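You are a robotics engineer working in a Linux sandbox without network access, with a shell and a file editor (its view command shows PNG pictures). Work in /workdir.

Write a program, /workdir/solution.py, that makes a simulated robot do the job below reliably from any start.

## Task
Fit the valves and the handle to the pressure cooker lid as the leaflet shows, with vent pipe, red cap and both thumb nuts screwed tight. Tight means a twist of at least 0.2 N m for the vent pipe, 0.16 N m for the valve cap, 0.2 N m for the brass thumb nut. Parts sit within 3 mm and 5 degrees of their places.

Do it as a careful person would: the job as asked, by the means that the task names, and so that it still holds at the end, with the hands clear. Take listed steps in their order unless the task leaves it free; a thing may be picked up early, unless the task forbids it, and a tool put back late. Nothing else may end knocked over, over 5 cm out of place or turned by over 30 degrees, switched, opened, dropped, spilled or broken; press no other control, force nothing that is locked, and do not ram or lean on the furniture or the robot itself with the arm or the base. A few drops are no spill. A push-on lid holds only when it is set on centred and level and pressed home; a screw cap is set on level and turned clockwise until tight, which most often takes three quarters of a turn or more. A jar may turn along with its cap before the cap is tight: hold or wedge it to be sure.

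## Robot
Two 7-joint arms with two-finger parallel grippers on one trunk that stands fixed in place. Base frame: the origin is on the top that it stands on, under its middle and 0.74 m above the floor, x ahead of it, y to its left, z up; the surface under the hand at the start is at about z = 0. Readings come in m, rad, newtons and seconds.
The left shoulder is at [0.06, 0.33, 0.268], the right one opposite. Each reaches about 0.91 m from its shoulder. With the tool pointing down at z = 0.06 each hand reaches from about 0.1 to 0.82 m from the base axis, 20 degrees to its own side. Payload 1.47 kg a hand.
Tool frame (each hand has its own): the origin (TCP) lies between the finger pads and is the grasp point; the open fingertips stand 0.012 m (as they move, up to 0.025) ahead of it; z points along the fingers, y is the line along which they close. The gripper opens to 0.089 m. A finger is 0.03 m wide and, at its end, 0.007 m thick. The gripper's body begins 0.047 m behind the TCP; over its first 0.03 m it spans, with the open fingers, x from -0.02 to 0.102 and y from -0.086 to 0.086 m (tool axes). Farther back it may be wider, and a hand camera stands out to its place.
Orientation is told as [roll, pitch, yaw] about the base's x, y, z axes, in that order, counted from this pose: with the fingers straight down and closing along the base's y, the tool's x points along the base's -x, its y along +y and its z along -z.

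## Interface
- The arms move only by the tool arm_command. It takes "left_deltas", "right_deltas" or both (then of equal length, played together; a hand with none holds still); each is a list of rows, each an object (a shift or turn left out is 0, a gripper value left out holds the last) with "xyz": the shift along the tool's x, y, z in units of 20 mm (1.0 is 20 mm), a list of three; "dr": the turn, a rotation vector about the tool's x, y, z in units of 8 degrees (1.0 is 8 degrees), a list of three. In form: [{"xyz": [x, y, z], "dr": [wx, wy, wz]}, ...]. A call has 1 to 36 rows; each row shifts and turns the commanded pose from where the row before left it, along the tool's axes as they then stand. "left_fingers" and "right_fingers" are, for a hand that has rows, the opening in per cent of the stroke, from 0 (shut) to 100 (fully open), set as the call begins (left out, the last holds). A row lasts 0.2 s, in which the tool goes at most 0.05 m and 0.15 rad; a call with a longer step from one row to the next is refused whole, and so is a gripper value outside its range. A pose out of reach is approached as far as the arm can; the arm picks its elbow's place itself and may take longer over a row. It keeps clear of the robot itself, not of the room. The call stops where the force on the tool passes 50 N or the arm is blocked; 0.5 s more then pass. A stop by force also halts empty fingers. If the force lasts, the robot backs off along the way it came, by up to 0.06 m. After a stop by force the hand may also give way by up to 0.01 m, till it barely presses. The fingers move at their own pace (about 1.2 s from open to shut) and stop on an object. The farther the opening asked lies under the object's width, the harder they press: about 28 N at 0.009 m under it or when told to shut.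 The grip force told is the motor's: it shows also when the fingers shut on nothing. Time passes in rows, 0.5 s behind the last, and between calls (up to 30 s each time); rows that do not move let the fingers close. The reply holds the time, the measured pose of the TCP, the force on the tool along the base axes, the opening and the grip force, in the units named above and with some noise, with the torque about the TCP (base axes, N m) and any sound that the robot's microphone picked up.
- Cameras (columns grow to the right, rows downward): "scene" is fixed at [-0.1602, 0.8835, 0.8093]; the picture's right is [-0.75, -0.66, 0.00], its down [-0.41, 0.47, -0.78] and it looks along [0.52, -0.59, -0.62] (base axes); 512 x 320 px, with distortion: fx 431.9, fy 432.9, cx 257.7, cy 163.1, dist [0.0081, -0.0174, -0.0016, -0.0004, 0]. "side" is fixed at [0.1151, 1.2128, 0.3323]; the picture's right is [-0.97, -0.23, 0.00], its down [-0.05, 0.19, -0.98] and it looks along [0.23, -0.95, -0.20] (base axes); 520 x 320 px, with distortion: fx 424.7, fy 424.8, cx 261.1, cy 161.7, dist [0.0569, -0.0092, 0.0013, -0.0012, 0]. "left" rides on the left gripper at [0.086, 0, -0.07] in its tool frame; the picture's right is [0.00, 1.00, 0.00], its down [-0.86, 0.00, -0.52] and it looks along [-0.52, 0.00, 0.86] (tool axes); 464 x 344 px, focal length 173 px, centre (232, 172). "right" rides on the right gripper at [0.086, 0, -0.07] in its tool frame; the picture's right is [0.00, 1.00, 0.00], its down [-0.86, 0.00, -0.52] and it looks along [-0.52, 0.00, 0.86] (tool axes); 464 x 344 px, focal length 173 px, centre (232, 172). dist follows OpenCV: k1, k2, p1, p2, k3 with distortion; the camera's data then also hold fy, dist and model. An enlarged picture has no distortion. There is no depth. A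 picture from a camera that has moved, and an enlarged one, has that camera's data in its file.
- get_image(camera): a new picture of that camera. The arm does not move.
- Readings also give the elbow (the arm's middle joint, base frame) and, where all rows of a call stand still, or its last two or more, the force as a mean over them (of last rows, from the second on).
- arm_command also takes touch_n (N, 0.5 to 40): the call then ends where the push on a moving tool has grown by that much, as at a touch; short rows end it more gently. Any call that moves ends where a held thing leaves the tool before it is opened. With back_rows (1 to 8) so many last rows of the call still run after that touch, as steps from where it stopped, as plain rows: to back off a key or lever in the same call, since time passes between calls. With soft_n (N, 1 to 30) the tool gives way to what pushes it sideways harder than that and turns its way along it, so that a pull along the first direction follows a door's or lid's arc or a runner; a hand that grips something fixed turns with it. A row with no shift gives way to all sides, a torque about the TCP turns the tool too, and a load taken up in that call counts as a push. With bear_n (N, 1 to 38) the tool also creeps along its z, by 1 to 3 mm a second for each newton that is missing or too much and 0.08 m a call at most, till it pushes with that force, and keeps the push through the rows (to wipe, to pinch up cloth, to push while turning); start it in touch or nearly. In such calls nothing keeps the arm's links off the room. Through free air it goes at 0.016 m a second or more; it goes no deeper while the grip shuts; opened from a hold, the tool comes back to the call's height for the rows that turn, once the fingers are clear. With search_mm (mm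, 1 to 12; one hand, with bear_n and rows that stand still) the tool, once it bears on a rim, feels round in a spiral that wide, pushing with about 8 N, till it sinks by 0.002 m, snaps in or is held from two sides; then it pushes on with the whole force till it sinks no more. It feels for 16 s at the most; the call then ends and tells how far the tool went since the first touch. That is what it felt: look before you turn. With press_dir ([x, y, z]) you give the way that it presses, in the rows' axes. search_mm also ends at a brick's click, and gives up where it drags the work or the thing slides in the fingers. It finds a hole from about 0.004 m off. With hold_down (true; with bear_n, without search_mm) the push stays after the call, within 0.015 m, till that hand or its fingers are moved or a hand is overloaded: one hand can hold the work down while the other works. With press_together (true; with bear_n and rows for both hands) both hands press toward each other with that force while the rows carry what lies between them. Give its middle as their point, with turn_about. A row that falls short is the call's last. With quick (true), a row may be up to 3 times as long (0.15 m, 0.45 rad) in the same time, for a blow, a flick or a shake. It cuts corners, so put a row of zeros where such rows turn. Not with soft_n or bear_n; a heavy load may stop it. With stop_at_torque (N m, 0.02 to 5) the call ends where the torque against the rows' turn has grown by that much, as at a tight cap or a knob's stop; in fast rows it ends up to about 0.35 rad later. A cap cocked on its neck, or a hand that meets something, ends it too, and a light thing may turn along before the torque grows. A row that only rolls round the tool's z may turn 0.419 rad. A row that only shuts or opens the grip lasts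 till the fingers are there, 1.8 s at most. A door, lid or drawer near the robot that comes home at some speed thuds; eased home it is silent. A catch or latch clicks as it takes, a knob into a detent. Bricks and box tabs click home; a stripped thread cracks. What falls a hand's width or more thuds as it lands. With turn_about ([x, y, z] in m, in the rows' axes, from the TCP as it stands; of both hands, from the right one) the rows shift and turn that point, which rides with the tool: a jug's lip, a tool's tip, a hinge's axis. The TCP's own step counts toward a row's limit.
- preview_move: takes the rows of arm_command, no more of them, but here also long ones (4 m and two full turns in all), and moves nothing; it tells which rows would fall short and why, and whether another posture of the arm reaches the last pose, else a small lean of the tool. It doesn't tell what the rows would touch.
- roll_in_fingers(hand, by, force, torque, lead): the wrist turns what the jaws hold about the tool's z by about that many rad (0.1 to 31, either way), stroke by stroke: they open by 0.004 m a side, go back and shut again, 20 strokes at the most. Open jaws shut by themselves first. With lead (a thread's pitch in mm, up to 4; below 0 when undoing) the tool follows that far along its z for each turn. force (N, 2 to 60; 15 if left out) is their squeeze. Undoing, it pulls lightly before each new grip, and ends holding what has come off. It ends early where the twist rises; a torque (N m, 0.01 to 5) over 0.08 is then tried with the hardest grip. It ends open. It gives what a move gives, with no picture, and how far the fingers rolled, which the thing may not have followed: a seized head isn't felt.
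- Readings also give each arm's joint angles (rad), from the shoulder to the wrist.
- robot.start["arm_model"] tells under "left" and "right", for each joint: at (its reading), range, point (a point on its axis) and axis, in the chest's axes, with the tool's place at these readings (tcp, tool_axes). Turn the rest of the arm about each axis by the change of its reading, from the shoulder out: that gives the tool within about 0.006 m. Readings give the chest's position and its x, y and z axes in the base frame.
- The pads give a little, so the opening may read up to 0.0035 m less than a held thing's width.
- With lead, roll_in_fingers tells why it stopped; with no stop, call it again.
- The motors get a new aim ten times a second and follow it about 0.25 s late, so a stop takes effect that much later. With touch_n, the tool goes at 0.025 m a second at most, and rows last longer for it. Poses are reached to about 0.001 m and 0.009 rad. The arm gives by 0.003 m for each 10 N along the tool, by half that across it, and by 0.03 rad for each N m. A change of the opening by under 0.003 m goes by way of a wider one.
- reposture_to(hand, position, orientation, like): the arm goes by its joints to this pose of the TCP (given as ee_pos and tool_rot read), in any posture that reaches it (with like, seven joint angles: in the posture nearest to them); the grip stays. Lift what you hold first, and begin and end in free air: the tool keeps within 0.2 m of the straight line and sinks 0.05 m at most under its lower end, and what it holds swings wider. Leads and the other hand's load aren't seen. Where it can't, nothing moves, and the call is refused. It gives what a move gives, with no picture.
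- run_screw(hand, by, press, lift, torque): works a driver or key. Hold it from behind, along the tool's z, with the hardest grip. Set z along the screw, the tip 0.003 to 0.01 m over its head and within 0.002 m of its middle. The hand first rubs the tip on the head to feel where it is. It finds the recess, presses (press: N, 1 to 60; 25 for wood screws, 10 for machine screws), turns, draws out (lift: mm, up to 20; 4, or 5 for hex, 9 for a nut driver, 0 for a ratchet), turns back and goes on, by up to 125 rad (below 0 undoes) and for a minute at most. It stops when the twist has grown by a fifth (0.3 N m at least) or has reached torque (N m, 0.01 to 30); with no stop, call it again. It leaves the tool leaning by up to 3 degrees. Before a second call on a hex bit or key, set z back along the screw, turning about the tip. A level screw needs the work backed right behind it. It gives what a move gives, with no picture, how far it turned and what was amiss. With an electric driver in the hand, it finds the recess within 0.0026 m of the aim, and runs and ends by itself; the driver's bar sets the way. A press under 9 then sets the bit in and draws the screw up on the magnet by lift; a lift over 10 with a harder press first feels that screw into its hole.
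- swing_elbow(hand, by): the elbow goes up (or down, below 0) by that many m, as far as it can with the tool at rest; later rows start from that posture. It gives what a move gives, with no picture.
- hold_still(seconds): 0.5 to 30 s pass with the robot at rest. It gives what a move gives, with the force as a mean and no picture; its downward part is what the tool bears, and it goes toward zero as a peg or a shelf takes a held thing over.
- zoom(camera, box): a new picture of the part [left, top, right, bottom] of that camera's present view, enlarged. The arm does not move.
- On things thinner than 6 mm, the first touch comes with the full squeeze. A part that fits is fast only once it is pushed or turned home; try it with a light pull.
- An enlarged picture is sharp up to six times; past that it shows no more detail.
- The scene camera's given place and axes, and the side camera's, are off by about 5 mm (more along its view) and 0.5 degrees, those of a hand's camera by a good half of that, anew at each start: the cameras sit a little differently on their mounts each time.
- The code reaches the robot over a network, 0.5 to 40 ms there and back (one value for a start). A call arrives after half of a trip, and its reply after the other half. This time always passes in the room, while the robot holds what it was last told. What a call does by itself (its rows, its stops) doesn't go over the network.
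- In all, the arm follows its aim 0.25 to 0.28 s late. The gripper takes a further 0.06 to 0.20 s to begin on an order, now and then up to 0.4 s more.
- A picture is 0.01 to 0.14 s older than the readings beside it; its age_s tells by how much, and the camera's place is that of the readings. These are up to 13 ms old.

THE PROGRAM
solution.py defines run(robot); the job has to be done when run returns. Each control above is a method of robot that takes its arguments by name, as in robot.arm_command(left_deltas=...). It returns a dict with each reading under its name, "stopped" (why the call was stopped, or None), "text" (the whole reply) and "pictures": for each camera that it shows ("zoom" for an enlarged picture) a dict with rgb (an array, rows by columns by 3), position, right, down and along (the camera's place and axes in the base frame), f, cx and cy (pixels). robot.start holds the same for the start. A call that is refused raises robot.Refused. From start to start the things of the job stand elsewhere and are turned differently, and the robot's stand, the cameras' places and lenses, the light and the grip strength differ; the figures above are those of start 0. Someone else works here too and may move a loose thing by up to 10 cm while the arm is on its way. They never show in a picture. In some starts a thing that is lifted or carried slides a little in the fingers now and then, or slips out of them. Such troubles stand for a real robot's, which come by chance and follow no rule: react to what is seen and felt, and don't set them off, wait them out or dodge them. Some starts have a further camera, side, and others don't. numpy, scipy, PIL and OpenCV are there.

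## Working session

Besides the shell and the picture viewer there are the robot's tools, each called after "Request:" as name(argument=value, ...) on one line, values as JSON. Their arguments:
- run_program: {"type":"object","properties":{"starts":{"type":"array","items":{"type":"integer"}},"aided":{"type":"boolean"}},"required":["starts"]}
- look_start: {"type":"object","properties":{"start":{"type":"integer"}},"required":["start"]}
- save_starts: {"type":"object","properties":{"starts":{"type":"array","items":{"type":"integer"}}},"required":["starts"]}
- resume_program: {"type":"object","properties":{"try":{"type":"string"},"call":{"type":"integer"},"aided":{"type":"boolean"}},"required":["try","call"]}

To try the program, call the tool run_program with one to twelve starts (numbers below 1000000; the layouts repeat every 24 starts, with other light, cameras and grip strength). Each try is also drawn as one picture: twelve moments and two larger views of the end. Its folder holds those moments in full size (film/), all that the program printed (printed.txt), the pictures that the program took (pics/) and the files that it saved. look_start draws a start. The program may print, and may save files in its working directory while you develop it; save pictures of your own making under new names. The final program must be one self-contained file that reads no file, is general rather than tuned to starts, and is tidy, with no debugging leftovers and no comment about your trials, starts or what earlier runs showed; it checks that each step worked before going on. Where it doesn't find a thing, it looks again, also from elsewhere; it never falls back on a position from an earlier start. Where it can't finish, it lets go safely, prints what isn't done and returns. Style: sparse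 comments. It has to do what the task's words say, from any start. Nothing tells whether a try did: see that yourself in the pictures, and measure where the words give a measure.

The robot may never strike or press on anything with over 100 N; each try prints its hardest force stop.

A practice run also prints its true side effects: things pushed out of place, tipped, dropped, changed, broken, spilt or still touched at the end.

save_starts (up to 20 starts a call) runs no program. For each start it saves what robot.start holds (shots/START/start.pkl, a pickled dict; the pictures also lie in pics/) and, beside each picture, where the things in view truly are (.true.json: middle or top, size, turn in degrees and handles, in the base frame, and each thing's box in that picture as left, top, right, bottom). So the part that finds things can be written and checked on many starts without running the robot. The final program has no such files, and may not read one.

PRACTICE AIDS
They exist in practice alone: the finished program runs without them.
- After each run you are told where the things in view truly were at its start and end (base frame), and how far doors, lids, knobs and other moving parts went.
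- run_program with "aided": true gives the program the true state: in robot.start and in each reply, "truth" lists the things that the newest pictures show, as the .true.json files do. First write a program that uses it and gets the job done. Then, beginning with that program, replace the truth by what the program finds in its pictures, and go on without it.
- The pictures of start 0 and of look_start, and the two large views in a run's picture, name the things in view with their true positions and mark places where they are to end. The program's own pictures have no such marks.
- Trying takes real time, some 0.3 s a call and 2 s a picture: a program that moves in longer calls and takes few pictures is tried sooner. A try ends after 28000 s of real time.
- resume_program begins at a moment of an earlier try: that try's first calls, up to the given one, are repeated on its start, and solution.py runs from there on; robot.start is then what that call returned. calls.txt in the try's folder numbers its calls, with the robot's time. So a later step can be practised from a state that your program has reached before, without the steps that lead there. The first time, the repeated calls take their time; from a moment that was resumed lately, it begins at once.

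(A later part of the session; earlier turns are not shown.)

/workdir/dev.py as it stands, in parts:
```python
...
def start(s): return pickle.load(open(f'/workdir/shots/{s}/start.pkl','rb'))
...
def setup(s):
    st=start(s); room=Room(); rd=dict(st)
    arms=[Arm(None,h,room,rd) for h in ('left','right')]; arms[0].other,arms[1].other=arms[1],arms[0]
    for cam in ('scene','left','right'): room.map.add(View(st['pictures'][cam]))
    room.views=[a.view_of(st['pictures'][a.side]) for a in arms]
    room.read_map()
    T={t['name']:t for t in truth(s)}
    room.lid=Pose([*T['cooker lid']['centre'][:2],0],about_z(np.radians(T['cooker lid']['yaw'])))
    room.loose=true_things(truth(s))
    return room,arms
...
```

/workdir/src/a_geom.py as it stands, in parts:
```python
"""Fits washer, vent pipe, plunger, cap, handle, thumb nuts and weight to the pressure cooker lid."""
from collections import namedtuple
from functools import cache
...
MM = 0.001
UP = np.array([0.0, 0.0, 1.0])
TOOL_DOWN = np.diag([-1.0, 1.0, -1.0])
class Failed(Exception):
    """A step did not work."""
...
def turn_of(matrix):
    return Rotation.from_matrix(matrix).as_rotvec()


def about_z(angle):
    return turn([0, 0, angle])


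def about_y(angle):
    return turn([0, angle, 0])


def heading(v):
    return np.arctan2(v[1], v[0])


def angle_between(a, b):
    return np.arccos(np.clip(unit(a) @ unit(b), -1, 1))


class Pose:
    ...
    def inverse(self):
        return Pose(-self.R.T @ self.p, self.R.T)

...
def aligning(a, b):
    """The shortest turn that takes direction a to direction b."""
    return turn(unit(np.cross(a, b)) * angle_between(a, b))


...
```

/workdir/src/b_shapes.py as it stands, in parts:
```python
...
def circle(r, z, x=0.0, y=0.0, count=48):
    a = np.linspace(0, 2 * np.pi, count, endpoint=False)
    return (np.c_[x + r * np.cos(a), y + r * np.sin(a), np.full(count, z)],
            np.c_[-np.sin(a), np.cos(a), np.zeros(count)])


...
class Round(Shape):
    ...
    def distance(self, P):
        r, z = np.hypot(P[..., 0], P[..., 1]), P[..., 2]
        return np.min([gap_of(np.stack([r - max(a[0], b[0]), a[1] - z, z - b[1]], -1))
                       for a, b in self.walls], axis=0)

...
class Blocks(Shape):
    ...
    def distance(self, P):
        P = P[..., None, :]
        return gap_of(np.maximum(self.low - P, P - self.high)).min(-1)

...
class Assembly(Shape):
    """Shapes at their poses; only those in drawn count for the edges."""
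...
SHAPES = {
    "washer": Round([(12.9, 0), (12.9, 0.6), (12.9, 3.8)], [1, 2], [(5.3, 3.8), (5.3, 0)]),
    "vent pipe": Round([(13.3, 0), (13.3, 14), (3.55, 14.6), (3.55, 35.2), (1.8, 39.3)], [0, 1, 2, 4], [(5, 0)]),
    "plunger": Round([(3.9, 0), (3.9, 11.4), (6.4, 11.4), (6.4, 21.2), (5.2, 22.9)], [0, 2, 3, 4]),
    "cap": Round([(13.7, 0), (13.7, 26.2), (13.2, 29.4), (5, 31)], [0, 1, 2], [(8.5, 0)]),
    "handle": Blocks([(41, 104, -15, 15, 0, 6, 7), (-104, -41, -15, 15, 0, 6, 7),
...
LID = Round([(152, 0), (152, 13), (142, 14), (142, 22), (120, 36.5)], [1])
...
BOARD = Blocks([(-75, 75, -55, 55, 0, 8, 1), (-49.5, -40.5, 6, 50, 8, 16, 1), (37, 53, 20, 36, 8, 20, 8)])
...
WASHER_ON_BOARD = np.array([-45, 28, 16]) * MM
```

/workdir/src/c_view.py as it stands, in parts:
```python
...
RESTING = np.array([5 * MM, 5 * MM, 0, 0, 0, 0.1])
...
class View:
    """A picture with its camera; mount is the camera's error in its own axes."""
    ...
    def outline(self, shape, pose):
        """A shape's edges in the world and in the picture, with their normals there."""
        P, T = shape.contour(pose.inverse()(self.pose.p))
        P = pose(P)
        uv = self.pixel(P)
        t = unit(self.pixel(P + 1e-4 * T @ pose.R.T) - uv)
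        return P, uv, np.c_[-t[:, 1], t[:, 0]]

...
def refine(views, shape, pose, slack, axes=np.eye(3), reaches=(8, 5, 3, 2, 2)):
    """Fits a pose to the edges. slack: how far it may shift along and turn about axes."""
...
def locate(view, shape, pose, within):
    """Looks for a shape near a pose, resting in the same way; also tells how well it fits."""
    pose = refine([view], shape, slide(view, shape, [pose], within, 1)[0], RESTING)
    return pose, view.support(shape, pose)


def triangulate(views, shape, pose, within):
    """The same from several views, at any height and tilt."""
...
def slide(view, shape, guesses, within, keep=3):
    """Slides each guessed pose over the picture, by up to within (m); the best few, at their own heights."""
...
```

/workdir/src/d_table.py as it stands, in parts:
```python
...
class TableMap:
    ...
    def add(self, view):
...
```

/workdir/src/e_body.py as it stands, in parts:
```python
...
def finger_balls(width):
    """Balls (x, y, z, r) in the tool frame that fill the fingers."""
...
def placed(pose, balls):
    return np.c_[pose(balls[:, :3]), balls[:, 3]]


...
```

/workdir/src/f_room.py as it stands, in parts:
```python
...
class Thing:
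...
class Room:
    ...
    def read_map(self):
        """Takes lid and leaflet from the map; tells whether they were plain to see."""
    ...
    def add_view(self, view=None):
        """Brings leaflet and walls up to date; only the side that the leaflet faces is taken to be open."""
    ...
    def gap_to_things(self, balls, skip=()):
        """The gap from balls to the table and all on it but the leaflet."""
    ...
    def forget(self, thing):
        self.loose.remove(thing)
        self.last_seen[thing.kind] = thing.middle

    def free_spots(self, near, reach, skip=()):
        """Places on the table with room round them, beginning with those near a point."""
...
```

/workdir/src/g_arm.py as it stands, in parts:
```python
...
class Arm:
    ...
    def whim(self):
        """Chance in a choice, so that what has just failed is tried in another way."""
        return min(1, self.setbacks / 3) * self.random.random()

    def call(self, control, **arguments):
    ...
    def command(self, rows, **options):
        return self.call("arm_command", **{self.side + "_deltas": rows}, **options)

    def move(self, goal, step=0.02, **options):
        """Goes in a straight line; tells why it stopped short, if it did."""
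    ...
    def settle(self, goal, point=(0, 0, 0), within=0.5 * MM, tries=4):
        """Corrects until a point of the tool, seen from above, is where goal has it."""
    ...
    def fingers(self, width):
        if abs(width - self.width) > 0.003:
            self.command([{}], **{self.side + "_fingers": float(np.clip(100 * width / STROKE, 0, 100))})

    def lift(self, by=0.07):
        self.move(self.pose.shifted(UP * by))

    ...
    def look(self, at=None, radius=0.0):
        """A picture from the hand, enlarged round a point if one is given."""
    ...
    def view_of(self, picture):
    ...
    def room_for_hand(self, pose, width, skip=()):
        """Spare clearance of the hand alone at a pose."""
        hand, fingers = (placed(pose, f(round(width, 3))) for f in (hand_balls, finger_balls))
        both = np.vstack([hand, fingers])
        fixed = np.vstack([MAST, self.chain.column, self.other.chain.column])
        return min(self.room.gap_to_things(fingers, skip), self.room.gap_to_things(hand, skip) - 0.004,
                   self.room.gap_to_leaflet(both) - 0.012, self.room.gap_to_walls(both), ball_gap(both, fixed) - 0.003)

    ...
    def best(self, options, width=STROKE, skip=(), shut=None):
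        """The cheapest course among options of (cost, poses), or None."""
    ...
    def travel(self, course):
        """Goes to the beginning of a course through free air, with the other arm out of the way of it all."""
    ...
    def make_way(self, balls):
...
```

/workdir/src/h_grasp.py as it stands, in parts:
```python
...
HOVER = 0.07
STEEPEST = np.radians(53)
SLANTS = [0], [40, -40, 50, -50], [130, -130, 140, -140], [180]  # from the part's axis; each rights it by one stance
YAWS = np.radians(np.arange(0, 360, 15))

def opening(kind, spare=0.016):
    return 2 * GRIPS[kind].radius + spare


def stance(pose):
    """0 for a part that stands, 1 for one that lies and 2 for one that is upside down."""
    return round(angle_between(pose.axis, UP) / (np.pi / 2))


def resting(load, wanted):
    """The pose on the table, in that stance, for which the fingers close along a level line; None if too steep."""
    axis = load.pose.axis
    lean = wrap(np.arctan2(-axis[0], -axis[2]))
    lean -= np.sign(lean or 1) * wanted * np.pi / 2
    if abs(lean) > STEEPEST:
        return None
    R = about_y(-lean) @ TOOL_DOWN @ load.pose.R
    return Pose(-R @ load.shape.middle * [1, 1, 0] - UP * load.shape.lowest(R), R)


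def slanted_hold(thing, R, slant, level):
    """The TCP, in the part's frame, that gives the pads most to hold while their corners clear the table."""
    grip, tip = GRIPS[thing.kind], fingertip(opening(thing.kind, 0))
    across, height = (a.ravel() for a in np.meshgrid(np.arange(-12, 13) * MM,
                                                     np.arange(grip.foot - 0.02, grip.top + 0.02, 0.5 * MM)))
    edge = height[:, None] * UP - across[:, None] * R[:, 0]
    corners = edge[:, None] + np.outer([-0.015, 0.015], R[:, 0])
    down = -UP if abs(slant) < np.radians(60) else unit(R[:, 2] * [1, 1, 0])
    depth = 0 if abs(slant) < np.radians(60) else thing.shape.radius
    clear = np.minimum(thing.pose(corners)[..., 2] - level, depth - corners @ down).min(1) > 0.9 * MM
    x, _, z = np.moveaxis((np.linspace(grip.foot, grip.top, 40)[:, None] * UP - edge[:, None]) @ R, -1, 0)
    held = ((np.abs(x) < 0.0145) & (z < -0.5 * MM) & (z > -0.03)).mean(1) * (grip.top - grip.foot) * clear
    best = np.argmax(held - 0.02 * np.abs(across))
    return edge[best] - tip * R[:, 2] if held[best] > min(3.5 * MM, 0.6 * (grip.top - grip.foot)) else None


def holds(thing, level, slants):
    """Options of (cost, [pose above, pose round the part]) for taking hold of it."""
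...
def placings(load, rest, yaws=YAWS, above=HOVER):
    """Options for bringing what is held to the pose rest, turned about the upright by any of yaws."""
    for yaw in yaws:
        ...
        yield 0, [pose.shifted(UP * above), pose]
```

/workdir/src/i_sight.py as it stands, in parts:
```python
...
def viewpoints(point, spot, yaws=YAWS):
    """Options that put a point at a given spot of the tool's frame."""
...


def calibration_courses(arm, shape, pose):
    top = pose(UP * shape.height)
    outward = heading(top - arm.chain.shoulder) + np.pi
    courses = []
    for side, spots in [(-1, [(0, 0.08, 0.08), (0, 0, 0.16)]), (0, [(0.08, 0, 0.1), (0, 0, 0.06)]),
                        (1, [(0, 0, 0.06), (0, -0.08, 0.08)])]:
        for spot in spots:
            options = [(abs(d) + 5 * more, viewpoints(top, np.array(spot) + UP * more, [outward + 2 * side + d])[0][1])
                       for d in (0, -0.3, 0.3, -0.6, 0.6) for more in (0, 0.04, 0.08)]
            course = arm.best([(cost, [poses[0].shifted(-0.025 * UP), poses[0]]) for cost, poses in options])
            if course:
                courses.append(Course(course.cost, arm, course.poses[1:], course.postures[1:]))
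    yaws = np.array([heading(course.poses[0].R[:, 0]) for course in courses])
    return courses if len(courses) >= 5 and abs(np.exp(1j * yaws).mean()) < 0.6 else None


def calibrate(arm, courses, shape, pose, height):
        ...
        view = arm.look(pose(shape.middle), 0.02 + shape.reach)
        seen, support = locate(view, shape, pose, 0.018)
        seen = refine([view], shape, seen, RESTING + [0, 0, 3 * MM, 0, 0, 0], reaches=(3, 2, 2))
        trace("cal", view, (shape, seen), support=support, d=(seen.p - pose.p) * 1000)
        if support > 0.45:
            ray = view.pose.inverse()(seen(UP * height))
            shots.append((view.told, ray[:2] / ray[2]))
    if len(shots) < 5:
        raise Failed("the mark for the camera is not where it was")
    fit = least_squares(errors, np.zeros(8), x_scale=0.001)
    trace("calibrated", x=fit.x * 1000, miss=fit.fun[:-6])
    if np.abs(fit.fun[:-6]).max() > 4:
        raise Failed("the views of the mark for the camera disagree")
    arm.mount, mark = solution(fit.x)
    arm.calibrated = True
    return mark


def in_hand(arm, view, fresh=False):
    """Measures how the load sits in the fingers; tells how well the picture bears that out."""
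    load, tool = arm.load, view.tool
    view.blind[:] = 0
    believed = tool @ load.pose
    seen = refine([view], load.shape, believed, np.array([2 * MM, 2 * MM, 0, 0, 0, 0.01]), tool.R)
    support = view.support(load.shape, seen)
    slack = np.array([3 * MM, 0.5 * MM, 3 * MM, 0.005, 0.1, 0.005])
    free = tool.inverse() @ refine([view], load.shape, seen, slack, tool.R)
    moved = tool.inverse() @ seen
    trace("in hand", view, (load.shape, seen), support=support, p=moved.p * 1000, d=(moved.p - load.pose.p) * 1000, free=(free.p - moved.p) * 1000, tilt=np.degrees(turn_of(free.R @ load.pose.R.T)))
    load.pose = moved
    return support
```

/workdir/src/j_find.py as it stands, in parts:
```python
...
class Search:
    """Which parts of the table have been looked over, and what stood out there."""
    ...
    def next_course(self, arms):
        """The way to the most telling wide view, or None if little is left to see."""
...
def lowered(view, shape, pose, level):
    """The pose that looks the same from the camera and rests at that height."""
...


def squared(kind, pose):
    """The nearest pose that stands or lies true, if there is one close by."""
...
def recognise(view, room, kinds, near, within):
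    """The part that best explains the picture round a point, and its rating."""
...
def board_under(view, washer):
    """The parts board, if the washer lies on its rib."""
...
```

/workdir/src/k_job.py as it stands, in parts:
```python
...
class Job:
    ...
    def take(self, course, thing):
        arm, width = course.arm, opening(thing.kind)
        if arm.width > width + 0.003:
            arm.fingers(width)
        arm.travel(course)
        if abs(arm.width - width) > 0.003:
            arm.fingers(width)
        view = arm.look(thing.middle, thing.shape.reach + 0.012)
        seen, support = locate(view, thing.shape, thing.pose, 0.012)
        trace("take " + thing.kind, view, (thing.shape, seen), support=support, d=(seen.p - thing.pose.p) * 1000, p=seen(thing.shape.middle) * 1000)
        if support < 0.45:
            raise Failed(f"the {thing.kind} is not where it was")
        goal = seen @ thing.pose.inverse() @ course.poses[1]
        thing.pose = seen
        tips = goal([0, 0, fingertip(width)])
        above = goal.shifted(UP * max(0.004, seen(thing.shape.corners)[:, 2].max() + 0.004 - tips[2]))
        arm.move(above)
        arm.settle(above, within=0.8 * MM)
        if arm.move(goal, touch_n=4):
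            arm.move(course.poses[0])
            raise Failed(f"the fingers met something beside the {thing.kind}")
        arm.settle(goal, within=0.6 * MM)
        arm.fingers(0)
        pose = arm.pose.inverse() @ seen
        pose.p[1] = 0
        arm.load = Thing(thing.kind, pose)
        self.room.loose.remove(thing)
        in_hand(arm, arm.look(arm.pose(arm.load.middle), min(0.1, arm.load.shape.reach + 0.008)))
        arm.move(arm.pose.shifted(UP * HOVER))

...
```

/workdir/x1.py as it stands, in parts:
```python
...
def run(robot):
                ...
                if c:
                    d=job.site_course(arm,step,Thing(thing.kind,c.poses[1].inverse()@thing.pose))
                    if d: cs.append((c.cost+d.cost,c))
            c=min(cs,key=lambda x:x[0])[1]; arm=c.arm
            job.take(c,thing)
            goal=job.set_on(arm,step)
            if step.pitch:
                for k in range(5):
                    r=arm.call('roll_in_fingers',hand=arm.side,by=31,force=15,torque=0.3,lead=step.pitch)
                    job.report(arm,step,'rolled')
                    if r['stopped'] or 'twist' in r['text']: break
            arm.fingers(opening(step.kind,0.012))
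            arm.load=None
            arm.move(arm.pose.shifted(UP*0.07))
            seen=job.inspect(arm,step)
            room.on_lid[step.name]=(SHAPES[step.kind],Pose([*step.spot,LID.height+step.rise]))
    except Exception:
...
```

```bash
cd /workdir; python3 - <<'E'
s=open('src/h_grasp.py').read()
s=s.replace('''SLANTS = [0], [40, -40, 50, -50], [130, -130, 140, -140], [180]  # from the part's axis; each rights it by one stance
''','')
a=s.index('def resting('); b=s.index('def slanted_hold(')
s=s[:a]+'''def slants_for(pose, righting):
    """Angles from a part's axis for holds that keep its stance, or that let it be turned up by a quarter."""
    angles = 90 * stance(pose) - (np.array([50, 40]) if righting else np.array([0]))
    return sorted({*angles, *-angles} - {-180})


def resting(load):
    """How what is held can be put down: standing, unless the tool would lean too far for that."""
    axis = TOOL_DOWN @ load.pose.axis
    tilt = np.arctan2(axis[0], axis[2])
    lean = next(a for a in np.copysign([0, np.pi / 2, np.pi], tilt) - tilt if abs(a) <= STEEPEST)
    R = about_y(lean) @ TOOL_DOWN @ load.pose.R
    return Pose(-R @ load.shape.middle * [1, 1, 0] - UP * load.shape.lowest(R), R)


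def as_held(thing, tool):
    """The part in the tool's frame, once the closing pads have squared and centred it."""
    pose = tool.inverse() @ thing.pose
    if thing.kind == "handle":
        R = aligning(pose.R[:, 1], np.sign(pose.R[1, 1]) * np.array([0, 1, 0])) @ pose.R
    else:
        R = aligning(pose.axis, pose.axis * [1, 0, 1]) @ pose.R
    return Thing(thing.kind, Pose(pose(thing.shape.middle) * [1, 0, 1] - R @ thing.shape.middle, R))


'''+s[b:]
open('src/h_grasp.py','w').write(s)

s=open('src/i_sight.py').read()
s=s[:s.index('def in_hand(')]
s=s.replace('''def calibration_courses(''','''def overhead(arm, point, size, yaw):
    """The way to a view from above of something of that size, if possible with the hand at that yaw."""
    spots = np.array([(0.07, 0, 0.085), (0.07, 0, 0.14), (0.02, 0, 0.14), (0.12, 0, 0.12), (0.02, 0.07, 0.14),
                      (0.02, -0.07, 0.14), (-0.03, 0, 0.2)]) + [0, 0, 0.6 * size]
    turns = np.radians(np.arange(-165, 181, 15))
    return arm.best([(0.6 * rank + 0.4 * abs(by), poses) for rank, spot in enumerate(spots)
                     for by, (_, poses) in zip(turns, viewpoints(point, spot, yaw + turns))], arm.width)


def calibration_courses(''')
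s+='''def look_at_load(arm):
    return arm.look(arm.pose(arm.load.middle), min(0.1, arm.load.shape.reach + 0.008))


def measure_load(arm, view, slack, axes):
    """How the load sits in the fingers, if it can only have moved in the given ways; and how well that fits."""
    load, view.blind = arm.load, np.zeros_like(view.blind)
    seen = refine([view], load.shape, view.tool @ load.pose, np.array(slack), axes, (16, 12, 8, 5, 3, 2, 2))
    trace("load", view, (load.shape, seen), support=view.support(load.shape, seen), slack=np.array(slack) > 0, d=((view.tool.inverse() @ seen)(load.shape.middle) - load.middle) * 1000, tilt=np.degrees(turn_of(view.tool.R.T @ seen.R @ load.pose.R.T)))
    return view.tool.inverse() @ seen, view.support(load.shape, seen)


def follow_load(arm, view):
    """Brings the load's pose up to date; tells whether it is still held well enough to be fitted."""
    load = arm.load
    shifted, support = measure_load(arm, view, [3 * MM, 1 * MM, 0, 0, 0, 0], view.tool.R)
    turned, better = measure_load(arm, view, [4 * MM, 0.5 * MM, 4 * MM, 0, 0.2, 0], view.tool.R)
    shift, tilt = np.linalg.norm(shifted.p - load.pose.p), angle_between(turned.axis, load.pose.axis)
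    if shift < 0.8 * MM and support > 0.8 * better:
        return support > 0.3
    trace("SLID", shift=shift * 1000, tilt=np.degrees(tilt))
    load.pose = turned
    return better > 0.3 and shift < 4 * MM and tilt < np.radians(6)
'''
open('src/i_sight.py','w').write(s)
E
cat > src/k_scout.py <<'E'


class Scout:
    """Keeps what the room knows of the lid and the loose parts up to date."""

    def __init__(self, room, arms):
        self.room, self.arms = room, arms

    def cheapest(self, options):
        courses = [arm.best(options, arm.width) for arm in self.arms]
        return min((c for c in courses if c), key=lambda c: c.cost, default=None)

    def get_bearings(self, pictures):
        room = self.room
        room.map.add(View(pictures["scene"]))
        for twist in 0, 1.5, -3:
            for arm in self.arms:
                if twist:
                    arm.move(Pose(arm.pose.p, about_z(twist) @ arm.pose.R))
                view = arm.look() if twist else arm.view_of(pictures[arm.side])
                room.map.add(view)
                room.views.append(view)
            if room.read_map():
                return
        raise Failed("the lid and the leaflet can't be made out")

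    def find_lid(self):
        room = self.room
        fittings = Assembly(list(room.on_lid.values()))
        for spot in (-0.03, 0, 0.22), (0.06, 0, 0.26), (-0.06, 0, 0.3), (0.02, 0.06, 0.3):
            course = self.cheapest(viewpoints(room.lid(UP * LID.height), np.array(spot)))
            if not course:
                continue
            course.arm.travel(course)
            for radius in 0.27, 0.19:
                view = course.arm.look(room.lid(UP * LID.height), radius)
                lid, rim = locate(view, LID, room.lid, 0.12)
                far, room.lid = np.linalg.norm(lid.p - room.lid.p) > 0.02, lid if rim > 0.4 else room.lid
                if not far:
                    break
            guesses = slide(view, fittings, [Pose(lid.p, about_z(a)) for a in np.radians(np.arange(0, 360, 3))], 0.007)
            fits = [refine([view], fittings, guess, RESTING, reaches=(3, 2, 2)) for guess in guesses]
            support, lid = max(((view.support(fittings, fit), fit) for fit in fits), key=lambda r: r[0])
            trace("lid", view, (LID, lid), (fittings, lid), rim=rim, support=support, p=lid.p * 1000, yaw=np.degrees(heading(lid.R[:, 0])))
            if rim > 0.4 and support > 0.35:
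                room.lid = lid
                return
        raise Failed("the lid can't be found")

    def mark(self, name):
        """One thing on the lid, in its own frame, with the others as cover; and its pose."""
        return self.among_fittings(*self.room.on_lid[name])

    def among_fittings(self, shape, pose):
        members = [(s, pose.inverse() @ p) for s, p in self.room.on_lid.values()]
        return Assembly(members + [(shape, Pose())], [(shape, Pose())]), self.room.lid @ pose

    def sight(self, arm, name, view=None):
        shape, pose = self.mark(name)
        view = view or arm.look(pose(shape.middle), 0.035)
        seen, support = locate(view, shape, pose, 0.012)
        trace("mark " + name, view, (shape, seen), support=support, d=(seen.p - pose.p) * 1000)
        if support < 0.4:
            raise LidMoved(f"the {name} is not where it was")
        return self.room.on_lid[name][1].p, seen.p

    def align_lid(self, *sightings):
        """Sets the lid's pose from one or two pairs of a point on it and where that was seen."""
        lid = self.room.lid
        own, seen = np.moveaxis(sightings, 1, 0)
        believed = lid(own)
        R = about_z(heading(seen[-1] - seen[0]) - heading(believed[-1] - believed[0]))
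        self.room.lid = Pose((R @ (lid.p - believed.mean(0)) + seen.mean(0)) * [1, 1, 0], R @ lid.R)
        trace("align", d=(self.room.lid.p - lid.p) * 1000, turn=np.degrees(turn_of(R)[2]), p=self.room.lid.p * 1000, yaw=np.degrees(heading(self.room.lid.R[:, 0])))

    def calibrate(self, arm):
        """Calibrates a hand's camera on a fitting of the lid, or else on a standing part."""
        room = self.room
        marks = [(room.on_lid[name][0], room.lid @ room.on_lid[name][1], name) for name in ("seat", "stub")]
        marks += [(t.shape, t.pose, None) for t in room.loose if t.kind in ("nut", "cap") and t.pose.axis[2] > 0.999]
        for shape, pose, name in marks:
            courses = not arm.calibrated and calibration_courses(arm, shape, pose)
            if courses:
                seen = calibrate(arm, courses, shape, pose, shape.height)
                if name:
                    self.align_lid((room.on_lid[name][1].p, seen.p))

    def missing(self):
        """The kinds of part that are still to be fitted and whose whereabouts are unknown."""
        known = self.room.loose + [arm.load for arm in self.arms if arm.load]
        wanted = Counter(step.kind for step in STEPS if step.name not in self.room.on_lid)
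        return set(wanted - Counter(thing.kind for thing in known))

    def explains(self, spot):
        """Whether a spot is of no further interest."""
        near = [t.shape.distance(t.pose.inverse()(spot.middle)) for t in self.room.loose if t.kind != "board"]
        return not spot.kinds & self.missing() or min(near, default=1) < 0.008

    def identify(self, arm, spot):
        room, long = self.room, "handle" in spot.kinds
        view = arm.look(spot.middle, 0.15 if long else spot.radius + 0.025)
        within = max(0.02, 0.11 - spot.radius) if long else spot.radius + 0.005
        merit, thing = recognise(view, room, spot.kinds & self.missing(), spot.middle, within)
        trace("identify " + thing.kind, view, (thing.shape, thing.pose), merit=merit, p=thing.middle * 1000, axis=thing.pose.axis)
        if merit > (0.85 if long else 0.95):
            room.loose.append(thing)
            if thing.kind == "washer":
                self.find_board(arm, thing)
        return merit

    def find_board(self, arm, washer):
        room = self.room
        if not any(thing.kind == "board" for thing in room.loose):
            view = arm.look(washer.middle, 0.15)
            support, board = board_under(view, washer)
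            trace("board", view, (BOARD, board.pose), support=support, p=board.pose.p * 1000, yaw=np.degrees(heading(board.pose.R[:, 0])))
            if support > 0.62:
                room.loose.append(board)
                washer.pose = board.pose @ Pose(WASHER_ON_BOARD)

    def search(self, kinds, near, radius, views):
        """Looks the table over until all parts of those kinds are known; then goes closer to what was unclear."""
        search, unclear = Search(self.room, near, radius), []
        for _ in range(views):
            course = kinds & self.missing() and search.next_course([arm for arm in self.arms if not arm.load])
            if not course:
                break
            course.arm.travel(course)
            view = course.arm.look()
            self.room.add_view(view)
            trace("wide", view, side=course.arm.side, p=course.poses[0].p)
            for spot in search.spots(view):
                if not self.explains(spot):
                    unclear.append((self.identify(course.arm, spot), spot))
        for _, spot in sorted(unclear, key=lambda u: -u[0]):
            if spot.kinds & kinds and not self.explains(spot):
                courses = [overhead(arm, spot.middle, spot.radius, 0) for arm in self.arms if not arm.load]
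                course = min((c for c in courses if c), key=lambda c: c.cost, default=None)
                if course:
                    course.arm.travel(course)
                    self.identify(course.arm, spot)

    def find(self, kind):
        """A loose part of that kind, looked for if none is known."""
        room = self.room
        for radius, views in (0.14, 2), (0.3, 4), (0.7, 10), (0, 0):
            known = [thing for thing in room.loose if thing.kind == kind]
            if known:
                return known[0]
            if views and (kind in room.last_seen or radius > 0.5):
                self.search({kind}, room.last_seen.get(kind, room.lid.p), radius, views)
        raise Failed(f"the {kind} can't be found")

    def examine(self, arm, thing, yaw):
        """Looks at a part from above and corrects its pose; returns the views."""
        course = overhead(arm, thing.middle, thing.shape.reach, yaw)
        if not course:
            return []
        arm.travel(course)
        if thing.kind == "washer":
            self.find_board(arm, thing)
        view = arm.look(thing.middle, thing.shape.reach + 0.025)
        merit, seen = recognise(view, self.room, [thing.kind], thing.middle, 0.02)
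        trace("examine " + thing.kind, view, (seen.shape, seen.pose), merit=merit, d=(seen.middle - thing.middle) * 1000, axis=seen.pose.axis)
        if merit < 0.8:
            self.room.forget(thing)
            raise Failed(f"the {thing.kind} is not where it was")
        thing.pose = seen.pose
        return [view]
E
cat > src/l_job.py <<'E'


# ---------------------------------------------------------------- the job

class Job:
    def __init__(self, robot):
        self.room, readings = Room(), dict(robot.start)
        self.arms = [Arm(robot, side, self.room, readings) for side in ("left", "right")]
        self.arms[0].other, self.arms[1].other = self.arms[::-1]
        self.scout = Scout(self.room, self.arms)

    def site(self, step, height=None):
        return self.room.lid @ Pose([*step.spot, LID.height + (step.rise if height is None else height)])

    def hold_course(self, arm, thing, slants):
        options = holds(thing, self.room.level(thing.middle), slants)
        return arm.best(options, opening(thing.kind), [thing], opening(thing.kind, 0))

    def site_course(self, arm, step, load):
        yaws = (0, np.pi) if step.kind == "handle" else YAWS
        options = placings(load, self.site(step, step.rise + 0.003), yaws, step.meets - step.rise + 0.027)
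        return arm.best(options, opening(step.kind, 0.008), step.marks)

    def direct(self, thing, step):
        """The cheapest hold in which the same arm can bring a part to its place."""
        rated = []
        for arm in self.arms:
            course = arm.calibrated and stance(thing.pose) == 0 and self.hold_course(arm, thing, [0])
            onward = course and self.site_course(arm, step, as_held(thing, course.poses[1]))
            if onward:
                rated.append((course.cost + onward.cost + 2 * arm.whim(), course))
        return min(rated, key=lambda r: r[0])[1] if rated else None

    def promising(self, thing, pose, step):
        """Whether a part could be fitted, or turned further up, if it had that pose."""
        true, thing.pose = thing.pose, pose
        if stance(pose) == 0:
            found = self.direct(thing, step)
        else:
            found = any(self.hold_course(arm, thing, slants_for(pose, True)) for arm in self.arms)
        thing.pose = true
        return bool(found)

    def plan(self, thing, step):
        """A way to take a part; and, unless it can go straight to its place, where to put it down first."""
        course = self.direct(thing, step)
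        if course:
            return course, None
        spots = self.room.free_spots(thing.middle, thing.shape.reach, [thing])
        for righting in (True, False) if stance(thing.pose) else (False,):
            courses = [self.hold_course(arm, thing, [slant])
                       for arm in self.arms for slant in slants_for(thing.pose, righting)]
            for spot in spots:
                for course in sorted(filter(None, courses), key=lambda c: c.cost):
                    load = as_held(thing, course.poses[1])
                    rest = resting(load).shifted(spot)
                    for yaws in YAWS[::2, None] if stance(rest) == 1 or thing.kind == "handle" else [YAWS]:
                        placing = course.arm.best(placings(load, rest, yaws), opening(thing.kind), [thing])
                        if placing and self.promising(thing, placing.poses[1] @ load.pose, step):
                            return course, (spot, yaws)
        self.room.forget(thing)
        raise Failed(f"no way to take hold of the {thing.kind}")

    def take(self, course, thing, views):
        arm, room, shape, width = course.arm, self.room, thing.shape, opening(thing.kind)
        arm.fingers(min(width, arm.width))
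        arm.travel(course)
        arm.fingers(width)
        hold = thing.pose.inverse() @ course.poses[1]
        tips = placed(course.poses[1], finger_balls(round(width, 3)))[:, 2].min()
        above = course.poses[1].shifted(UP * (thing.pose(shape.corners)[:, 2].max() + 0.012 - tips))
        if arm.move(above, touch_n=5):
            raise Failed(f"the hand met something above the {thing.kind}")
        view = arm.look(thing.middle, shape.reach + 0.012)
        seen, support = triangulate(views + [view], shape, thing.pose, 0.012)
        seen, level = squared(thing.kind, seen), room.level(seen(shape.middle))
        aloft = seen.p[2] + shape.lowest(seen.R) - level
        if abs(aloft) < 4 * MM or not views:
            seen = lowered(view, shape, seen, level)
        trace("take " + thing.kind, view, (shape, seen), support=support, aloft=aloft * 1000, d=(seen(shape.middle) - thing.middle) * 1000, p=seen(shape.middle) * 1000, axis=seen.axis)
        if support < 0.4 or not -4 * MM < aloft < 0.025:
            room.forget(thing)
            raise Failed(f"the {thing.kind} is not where it was")
        thing.pose, goal = seen, seen @ hold
        if arm.room_for_hand(goal, width, [thing]) < -1.5 * MM:
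            raise Failed(f"the {thing.kind} lies otherwise than it seemed")
        above = goal.shifted(UP * (above.p[2] - goal.p[2] - 0.008))
        arm.move(above)
        arm.settle(above, within=0.8 * MM)
        if arm.move(goal, step=0.004, touch_n=4) and arm.pose.p[2] > goal.p[2] + 1.5 * MM:
            raise Failed(f"the fingers met something beside the {thing.kind}")
        arm.settle(goal, within=0.7 * MM, tries=2)
        arm.fingers(0)
        if abs(arm.width - opening(thing.kind, -0.0005)) > 0.003:
            arm.fingers(width)
            raise Failed(f"the fingers did not close on the {thing.kind}")
        room.loose.remove(thing)
        arm.load = as_held(thing, arm.pose)
        arm.load.pose, _ = measure_load(arm, look_at_load(arm), [2 * MM, 2 * MM, 0, 0, 0, 0], np.eye(3))
        arm.lift()

    def put_down(self, arm, place=None):
        """Puts what is held on the table, at a planned spot and yaws or else wherever there is room."""
        load, room = arm.load, self.room
        places = [(spot, YAWS) for spot in room.free_spots(arm.pose.p, load.shape.reach)]
        for spot, yaws in [place] * bool(place) + places:
            course = arm.best(placings(load, resting(load).shifted(spot), yaws), opening(load.kind))
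            if course:
                break
        else:
            raise Failed(f"no room to put the {load.kind} down")
        arm.travel(course)
        follow_load(arm, look_at_load(arm))
        _, (_, goal) = next(placings(load, resting(load).shifted(spot), [heading(course.poses[1].R[:, 1]) - np.pi / 2]))
        arm.move(goal.shifted(0.012 * UP), touch_n=4)
        arm.move(goal.shifted(-0.005 * UP), step=0.001, touch_n=2)
        pose, arm.load = arm.pose @ load.pose, None
        room.loose.append(Thing(load.kind, pose.shifted(-UP * (pose.p[2] + load.shape.lowest(pose.R)))))
        arm.fingers(opening(load.kind))
        arm.lift()

    def fetch(self, step):
        """Gets a step's part into a hand that can fit it, by way of the table if it must be turned or handed over."""
        for _ in range(5):
            thing = self.scout.find(step.kind)
            course, _ = self.plan(thing, step)
            views = self.scout.examine(course.arm, thing, heading(course.poses[1].R[:, 1]) - np.pi / 2)
            course, place = self.plan(thing, step)
            trace("plan", side=course.arm.side, cost=course.cost, place=place[0] if place else "direct")
            self.take(course, thing, views)
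            if not place:
                return course.arm
            self.put_down(course.arm, place)
        raise Failed(f"the {step.kind} can't be brought into a good hold")

    def aim(self, arm, step):
        """Looks at the load and its place; returns the tool's pose with the load home."""
        load, scout = arm.load, self.scout
        if len(step.marks) > 1:
            scout.align_lid(*[scout.sight(arm, name) for name in step.marks])
            view = look_at_load(arm)
        else:
            view = arm.look((arm.pose(load.middle) + self.site(step, step.meets).p) / 2, 0.038)
            scout.align_lid(scout.sight(arm, step.marks[0], view))
        if not follow_load(arm, view):
            raise Failed(f"the {step.kind} has slid in the fingers")
        site, now = self.site(step), arm.pose @ load.pose
        R = aligning(now.axis, UP) @ now.R
        if step.kind == "handle":
            R = site.R @ about_z(np.pi * (site.R[:, 0] @ now.R[:, 0] < 0))
        return Pose(site.p, R) @ load.pose.inverse()

    def set_on(self, arm, step):
        """Brings the load onto its fitting, far enough for it to stay there."""
        load = arm.load
        course = self.site_course(arm, step, load)
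        if not course:
            raise Failed(f"the place for the {step.name} is out of reach")
        arm.travel(course)

        def height():
            trace("height", part=(self.site(step, 0).inverse() @ arm.pose @ load.pose).p * 1000)
            return arm.pose(load.pose.p)[2] - LID.height

        for _ in range(4):
            goal = self.aim(arm, step)
            above = goal.shifted(UP * (step.meets - step.rise + 0.0025))
            arm.move(above)
            arm.settle(above, load.pose([[-0.085, 0, 0], [0.085, 0, 0]] if step.kind == "handle" else [0, 0, 0]))
            trace("above", part=(self.site(step, 0).inverse() @ arm.pose @ load.pose).p * 1000)
            arm.move(goal.shifted(-0.002 * UP), step=0.002, touch_n=3)
            if height() > step.sits + 1.5 * MM:
                arm.command([{}], bear_n=6)
            if height() > step.enters:
                arm.command([{}, {}], bear_n=10, search_mm=4)
            view = look_at_load(arm)
            load.pose, _ = measure_load(arm, view, [0, 0.5 * MM, 3 * MM, 0, 0.02, 0], view.tool.R)
            if height() < step.enters:
                return
            arm.move(goal.shifted(UP * (step.meets - step.rise + 0.03)))
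        raise Failed(f"the {step.kind} does not go onto its fitting")

    def tighten(self, arm, step):
        """Turns the part in the fingers until the twist is reached; tells whether it was."""
        lowest = arm.pose.p[2] - (step.sits - step.rise) + 1 * MM
        for _ in range(5):
            reply = arm.call("roll_in_fingers", hand=arm.side, by=31, force=15, torque=TWIST, lead=step.pitch)
            if reply["stopped"]:
                return "torque" in reply["stopped"]
            if arm.pose.p[2] < lowest - 1.5 * MM:
                arm.lift(lowest - arm.pose.p[2])
        return False

    def inspect(self, arm, step, believed):
        """Sees from two sides where a part has come to be; None if it isn't there."""
        shape, _ = self.scout.among_fittings(SHAPES[step.kind], self.room.lid.inverse() @ believed)
        middle, radius = believed(shape.middle), SHAPES[step.kind].reach + 0.015
        arm.lift(0.03)
        views = [arm.look(middle, radius)]
        arm.lift(0.04)
        course = overhead(arm, middle, radius, heading(arm.pose.R[:, 1]) - np.pi / 2)
        if not course:
            raise Failed(f"no view of the {step.name}")
        arm.travel(course)
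        views.append(arm.look(middle, radius))
        seen, support = triangulate(views, shape, believed, 0.012)
        trace("inspect", views[0], (shape, seen), support=support, p=self.site(step, 0).inverse()(seen.p) * 1000, tilt=np.degrees(angle_between(seen.axis, UP)))
        trace("inspect", views[1], (shape, seen))
        return seen if support > 0.35 else None

    def unscrew(self, arm, step, pose, seen):
        arm.travel(arm.best([(0, [pose.shifted(UP * HOVER)])], arm.width))
        arm.move(pose, touch_n=4)
        arm.call("roll_in_fingers", hand=arm.side, by=-31, force=30, lead=-step.pitch)
        arm.load = as_held(Thing(step.kind, seen), pose)

    def fit(self, step):
        room, shape = self.room, SHAPES[step.kind]
        arm = self.fetch(step)
        self.set_on(arm, step)
        now, arm.load = arm.pose @ arm.load.pose, None
        room.last_seen[step.kind] = now.p
        tight = not step.pitch or self.tighten(arm, step)
        arm.fingers(opening(step.kind, 0.013))
        pose = arm.pose
        seen = self.inspect(arm, step, Pose([*now.p[:2], LID.height + step.rise], now.R))
        if seen is None:
            raise Failed(f"the {step.kind} is not at its place")
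        off = self.site(step).inverse()(seen.p)
        if tight and abs(off[2]) < 2.5 * MM and np.hypot(*off[:2]) < 0.01 and angle_between(seen.axis, UP) < 0.075:
            room.on_lid[step.name] = shape, Pose([*step.spot, LID.height + step.rise])
            self.scout.align_lid((room.on_lid[step.name][1].p, seen.p))
            return
        if step.pitch:
            self.unscrew(arm, step, pose, seen)
        else:
            room.loose.append(Thing(step.kind, seen))
        raise Failed(f"the {step.name} is not home")

    def withdraw(self):
        """Brings both hands clear of what is on the table, and empties them."""
        for arm in self.arms:
            if self.room.gap_to_things(placed(arm.pose, finger_balls(round(arm.width, 3)))) < 0.04:
                arm.lift()
        for arm in self.arms:
            if arm.load:
                self.put_down(arm)

    def persist(self, action, *arguments, tries=7):
        """Repeats an action until it works, from a fresh look after each setback."""
        failure = None
        for attempt in range(tries):
            for arm in self.arms:
                arm.setbacks = attempt
            try:
                if failure:
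                    self.withdraw()
                    self.scout.find_lid()
                return action(*arguments)
            except Failed as setback:
                failure = setback
                trace("SETBACK", why=str(setback))
        raise failure

    def prepare(self):
        for arm in self.arms:
            self.scout.calibrate(arm)
        self.scout.search(set(SHAPES), self.room.lid.p, 0.48, 7)
        for arm in self.arms:
            self.scout.calibrate(arm)

    def stand_clear(self):
        self.withdraw()
        for arm in self.arms:
            arm.make_way(np.array([[*self.room.lid.p, 0.2]]))


def run(robot):
    job = Job(robot)
    try:
        job.scout.get_bearings(robot.start["pictures"])
        job.persist(job.scout.find_lid, tries=3)
        job.persist(job.prepare)
        for step in STEPS:
            trace("=====", step=step.name)
            job.persist(job.fit, step)
    except Failed as failure:
        left = ", ".join(step.name for step in STEPS if step.name not in job.room.on_lid)
        print(f"Not done: {left} ({failure}).")
    try:
        if job.room.lid:
            job.stand_clear()
    except Failed as failure:
        print(f"The hands are not clear: {failure}.")
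E
git rm -q src/k_job.py 2>/dev/null; mv src/k_job.py k_job_old.py
python3 - <<'E'
s=open('/workdir/src/b_shapes.py').read()
s+='''
# marks: what is looked at to aim. Heights of the part's foot above the lid: where it meets its fitting, where it has
# entered, where it sits before any screwing, and where it ends.
Step = namedtuple("Step", "name kind marks spot meets enters sits rise pitch")
STEPS = [Step(name, kind, marks, np.array(spot) * MM, *np.array(heights) * MM, pitch)
         for name, kind, marks, spot, heights, pitch in [
    ("washer", "washer", ["stub"], (-50, 55), (10.9, 6.5, 1.5, 0), 0),
    ("vent pipe", "vent pipe", ["washer"], (-50, 55), (10.9, 9.3, 7.5, 3), 1.5),
    ("plunger", "plunger", ["seat"], (50, 55), (13.1, 9, 1.6, 1.6), 0),
    ("cap", "cap", ["seat"], (50, 55), (24.5, 10, 6, 1), 1.5),
    ("handle", "handle", ["vent pipe", "cap"], (0, -35), (23.5, 12, 0, 0), 0),
    ("first thumb nut", "nut", ["stud 1"], (-85.5, -35), (23.5, 18, 13, 6.7), 1.0),
    ("second thumb nut", "nut", ["stud 2"], (85.5, -35), (23.5, 18, 13, 6.7), 1.0),
    ("weight", "weight", ["vent pipe"], (-50, 55), (42.3, 34, 25.3, 25.3), 0)]]
TWIST = 0.3
'''
open('/workdir/src/b_shapes.py','w').write(s)
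s=open('/workdir/src/a_geom.py').read()
s=s.replace("from collections import namedtuple","from collections import Counter, namedtuple")
open('/workdir/src/a_geom.py','w').write(s)
s=open('/workdir/src/k_scout.py').read()
s=s.replace("raise LidMoved","raise Failed")
open('/workdir/src/k_scout.py','w').write(s)
E
cat > hooks.py <<'E'


# ---- dev hooks
import pickle, time, traceback
DEV = {"n": 0, "shots": 0, "t0": time.time(), "log": open("log.txt", "w"), "truth": None, "setbacks": []}
np.set_printoptions(suppress=True, precision=2, linewidth=170)


def log(*text):
    print(*text, file=DEV["log"], flush=True)


def note(arm, control, arguments, reply):
    DEV["n"] += 1
    r, s = arm.readings, arm.side
    if reply.get("truth"):
        DEV["truth"] = reply["truth"]
        now = {t["name"][-8:] + str(sum(u["name"] == t["name"] for u in reply["truth"][:i]) or ""): (np.round(np.array(t["centre"]) * 1000).astype(int).tolist(), t["tilt"]) for i, t in enumerate(reply["truth"])}
        old = DEV.setdefault("old", {})
        changed = {k: v for k, v in now.items() if old.get(k) != v}
        old.update(now)
        if changed:
            log(f"      truth {changed}")
    if control in ("zoom", "get_image"):
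        return
    extra = {k: v for k, v in arguments.items() if not k.endswith("deltas") and k not in ("hand", "position", "orientation", "like", "seconds")}
    rest = [l for l in reply["text"].split("\n") if not l.startswith(("left_", "right_", "t:", "chest", "right joints", "left joints"))]
    if control != "hold_still" or rest:
        log(f"   [{DEV['n']}] t={r['t']:.0f} {s[0]} {control[:9]} {extra} p={arm.pose.p*1000} w={arm.width*1000:.1f} F={r[s+'_contact_force']} M={r[s+'_moment']}", *rest)


def trace(tag, view=None, *items, **values):
    text = " ".join(f"{k}={np.round(v, 2) if not isinstance(v, str) else v}" for k, v in values.items())
    log(f" [{DEV['n']}] {tag} {text}" + (f" real={time.time()-DEV['t0']:.0f}" if tag == "=====" else ""))
    if view is not None:
        im = view.rgb.copy()
        im[view.blind > 0] //= 2
        for shape, pose in items:
            for u in view.outline(shape, pose)[1]:
                if np.abs(u).max() < 3000:
                    cv2.circle(im, tuple((u * 16).round().astype(int)), 10, (0, 255, 255), -1, cv2.LINE_AA, 4)
        cv2.putText(im, f"{DEV['n']} {tag}", (4, 16), 0, 0.55, (255, 255, 0), 1)
        cv2.imwrite(f"fit_{DEV['n']:04d}_{DEV['shots']:03d}.jpg", im[..., ::-1])
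        DEV["shots"] += 1


plain_run = run


def run(robot):
    try:
        plain_run(robot)
    except Exception:
        log(traceback.format_exc())
        print(traceback.format_exc()[-400:])
    log("real", time.time() - DEV["t0"])
E
python3 build.py; cat > t.py <<'E'
exec(open('/workdir/dev.py').read())
for s in map(int,sys.argv[1:]):
    room,arms=setup(s); job=Job.__new__(Job); job.room,job.arms=room,arms; job.scout=Scout(room,arms)
    for a in arms: a.calibrated=True
    out=[]
    for step in STEPS:
        th=[t for t in room.loose if t.kind==step.kind]
        if not th: continue
        th=th[0]; th.pose=squared(th.kind,th.pose); th.pose.p[2]-=min(0,th.pose.p[2]+th.shape.lowest(th.pose.R)) if th.kind!='washer' else 0
        t0=time.time()
        try:
            c,place=job.plan(th,step)
            o=overhead(c.arm,th.middle,th.shape.reach,heading(c.poses[1].R[:,1])-np.pi/2)
            out.append(f"{step.kind[:4]}:{c.arm.side[0]}{c.cost:.1f}"+(f"/o{o.cost:.1f}" if o else '/NOVIEW')+(f" VIA{place[0][:2]} lean{np.degrees(angle_between(c.poses[1].axis,-UP)):.0f}" if place else '')+(f" {time.time()-t0:.0f}s" if time.time()-t0>3 else ''))
            room.loose.remove(th)
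        except Failed as e: out.append(f"{step.kind} FAILED {e}")
        room.on_lid[step.name]=(SHAPES[step.kind],Pose([*step.spot,LID.height+step.rise]))
    print(s,' '.join(out),flush=True)
E
python3 t.py $(seq 0 11) > a.txt 2>&1 & python3 t.py $(seq 12 23) > b.txt 2>&1; wait; cat a.txt b.txt
```

```text
1939 lines
0 wash:l0.1/o0.1 vent:r0.0/o0.0 plun:r0.0/o0.0 cap:r2.4/o0.7 hand:l0.2/o0.2 nut FAILED no way to take hold of the nut nut:l0.2/o0.7 weig:r0.0/o0.0
1 wash:r0.0/o0.0 vent:r0.0/o0.0 plun:r0.0/o0.0 cap:r0.0/o0.0 hand:l2.5/o1.3 nut:r0.0/o0.0 nut:r0.0/o0.3 weig:r0.1/o0.6
2 wash:r0.0/o0.0 vent:r0.0/o0.0 plun:r0.0/o0.0 cap:r0.8/o1.2 hand:r0.1/o0.1 nut:l0.0/o0.4 nut:l1.1/o0.1 weig:r0.0/o0.0
3 wash:r0.0/o0.1 vent:r0.0/o0.0 plun:r0.0/o0.0 cap:r0.0/o0.0 hand:r0.0/o0.2 nut:l1.3/o0.3 nut FAILED no way to take hold of the nut weig:r0.0/o0.1
4 wash:r0.1/o0.1 vent:r0.6/o1.0 plun:r0.0/o0.0 cap:r0.0/o0.0 hand:r0.0/o0.0 nut:r0.0/o0.3 nut:l0.2/o0.5 weig:r0.0/o0.0
5 wash:l0.0/o0.0 vent pipe FAILED no way to take hold of the vent pipe plun:l0.0/o0.0 cap FAILED no way to take hold of the cap hand:l0.1/o0.2 nut:l0.0/o0.0 nut:r3.2/o1.8 weig:l0.0/o0.0
6 wash:r0.1/o0.1 vent:r0.5/o0.9 plun:r0.0/o0.6 cap:r0.0/o0.0 hand:r0.0/o0.0 nut:l0.7/o0.5 nut:l0.3/o0.5 weig:r0.0/o0.0
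7 wash:r0.0/o0.3 vent:r0.0/o0.0 plun:r0.0/o0.0 cap:r0.0/o0.1 hand:r0.0/o0.0 nut:l3.0/o1.5 nut:l0.2/o1.1 weig:r0.0/o0.0
8 wash:r0.0/o0.0 vent:r0.0/o0.0 plun:r0.0/o0.0 cap:r0.0/o0.0 hand:r0.2/o0.2 nut:l3.2/o1.2 nut:l1.9/o0.1 weig:r0.0/o0.4
9 wash:r0.0/o0.0 vent:r0.0/o0.0 plun:r0.0/o0.0 cap:l0.3/o0.1 hand:r0.1/o0.1 nut:r0.0/o0.0 nut:l0.0/o0.3 weig:r0.0/o0.0
10 wash:r0.0/o0.0 vent:r0.0/o0.0 plun:r0.4/o1.0 cap:r0.0/o0.0 hand:r0.7/o0.0 nut:l2.3/o0.5 nut:l0.0/o0.2 weig:r0.0/o0.0
11 wash:r0.0/o0.0 vent:r0.0/o0.0 plun:r0.0/o0.0 cap:r0.0/o0.0 hand:r0.1/o0.1 nut:l2.1/o0.4 nut:r0.0/o0.0 weig:r0.0/o0.0
12 wash:r0.0/o0.0 vent:r0.0/o0.0 plun:r0.1/o0.7 cap:l0.1/o0.0 hand:r0.8/o0.0 nut:r0.0/o0.0 nut:l0.3/o0.0 weig:r0.0/o0.0
13 wash:r0.0/o0.4 vent:r0.0/o0.0 plun:r0.0/o0.0 cap:r0.0/o0.0 hand:r0.1/o0.0 nut:r0.0/o0.0 nut:l2.5/o0.5 weig:r0.0/o0.0
14 wash:r0.0/o0.0 vent:r0.0/o0.0 plun:r0.0/o0.0 cap:r0.0/o0.0 hand:r0.0/o0.1 nut:l1.1/o0.4 nut:l0.0/o0.2 weig:r0.0/o0.0
15 wash:r0.0/o0.0 vent:r0.1/o0.2 plun:r0.0/o0.0 cap:r0.0/o0.0 hand:r0.0/o0.0 nut:r0.0/o0.6 nut:l2.6/o1.1 weig:r0.0/o0.0
16 wash:r0.1/o0.1 vent:r0.0/o0.0 plun:l0.0/o0.1 cap:r0.0/o0.0 hand:r0.0/o0.0 nut:r0.0/o0.0 nut FAILED no way to take hold of the nut weig:r0.0/o0.0
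17 wash:r0.0/o0.0 vent:r0.0/o0.0 plunger FAILED no way to take hold of the plunger cap:r0.0/o0.0 VIA[ 0.22 -0.06] lean0 32s hand:l0.3/o0.2 nut:r0.1/o0.8 nut:l2.5/o0.5 weig:r0.0/o0.0
18 wash:r0.0/o0.0 vent:l2.4/o1.0 plun:r0.0/o0.2 cap:r0.0/o0.0 hand:r0.1/o0.1 nut:l2.6/o0.6 nut:l0.1/o0.7 weig:r0.0/o0.0
19 wash:r0.1/o0.1 vent pipe FAILED no way to take hold of the vent pipe plun:r0.0/o0.0 cap:l0.0/o0.0 hand:l0.0/o0.1 nut FAILED no way to take hold of the nut nut:l1.4/o2.0 weig:r2.0/o0.0
20 wash:r0.0/o0.3 vent:r0.7/o1.0 plun:r0.0/o0.0 cap:l0.0/o0.0 hand:l0.6/o0.2 nut:l0.0/o0.1 nut:l0.0/o0.0 weig:r0.1/o0.6
21 wash:r0.6/o1.0 vent:r0.0/o0.0 plun:r0.0/o0.0 cap:r1.2/o1.6 hand:r0.0/o0.0 nut:r0.0/o0.0 nut:l0.7/o1.2 weig:r0.0/o0.0
22 wash:r0.2/o0.4 vent:l0.4/o0.0 plun:r0.0/o0.7 cap FAILED no way to take hold of the cap hand:l0.7/o0.8 nut FAILED no way to take hold of the nut nut:l1.0/o1.5
23 wash:r0.1/o0.1 vent:r0.0/o0.0 plun:r0.0/o0.0 cap:r0.0/o0.4 hand:r0.1/o0.1 nut FAILED no way to take hold of the nut nut:l0.3/o1.1 weig:r0.0/o0.0
```

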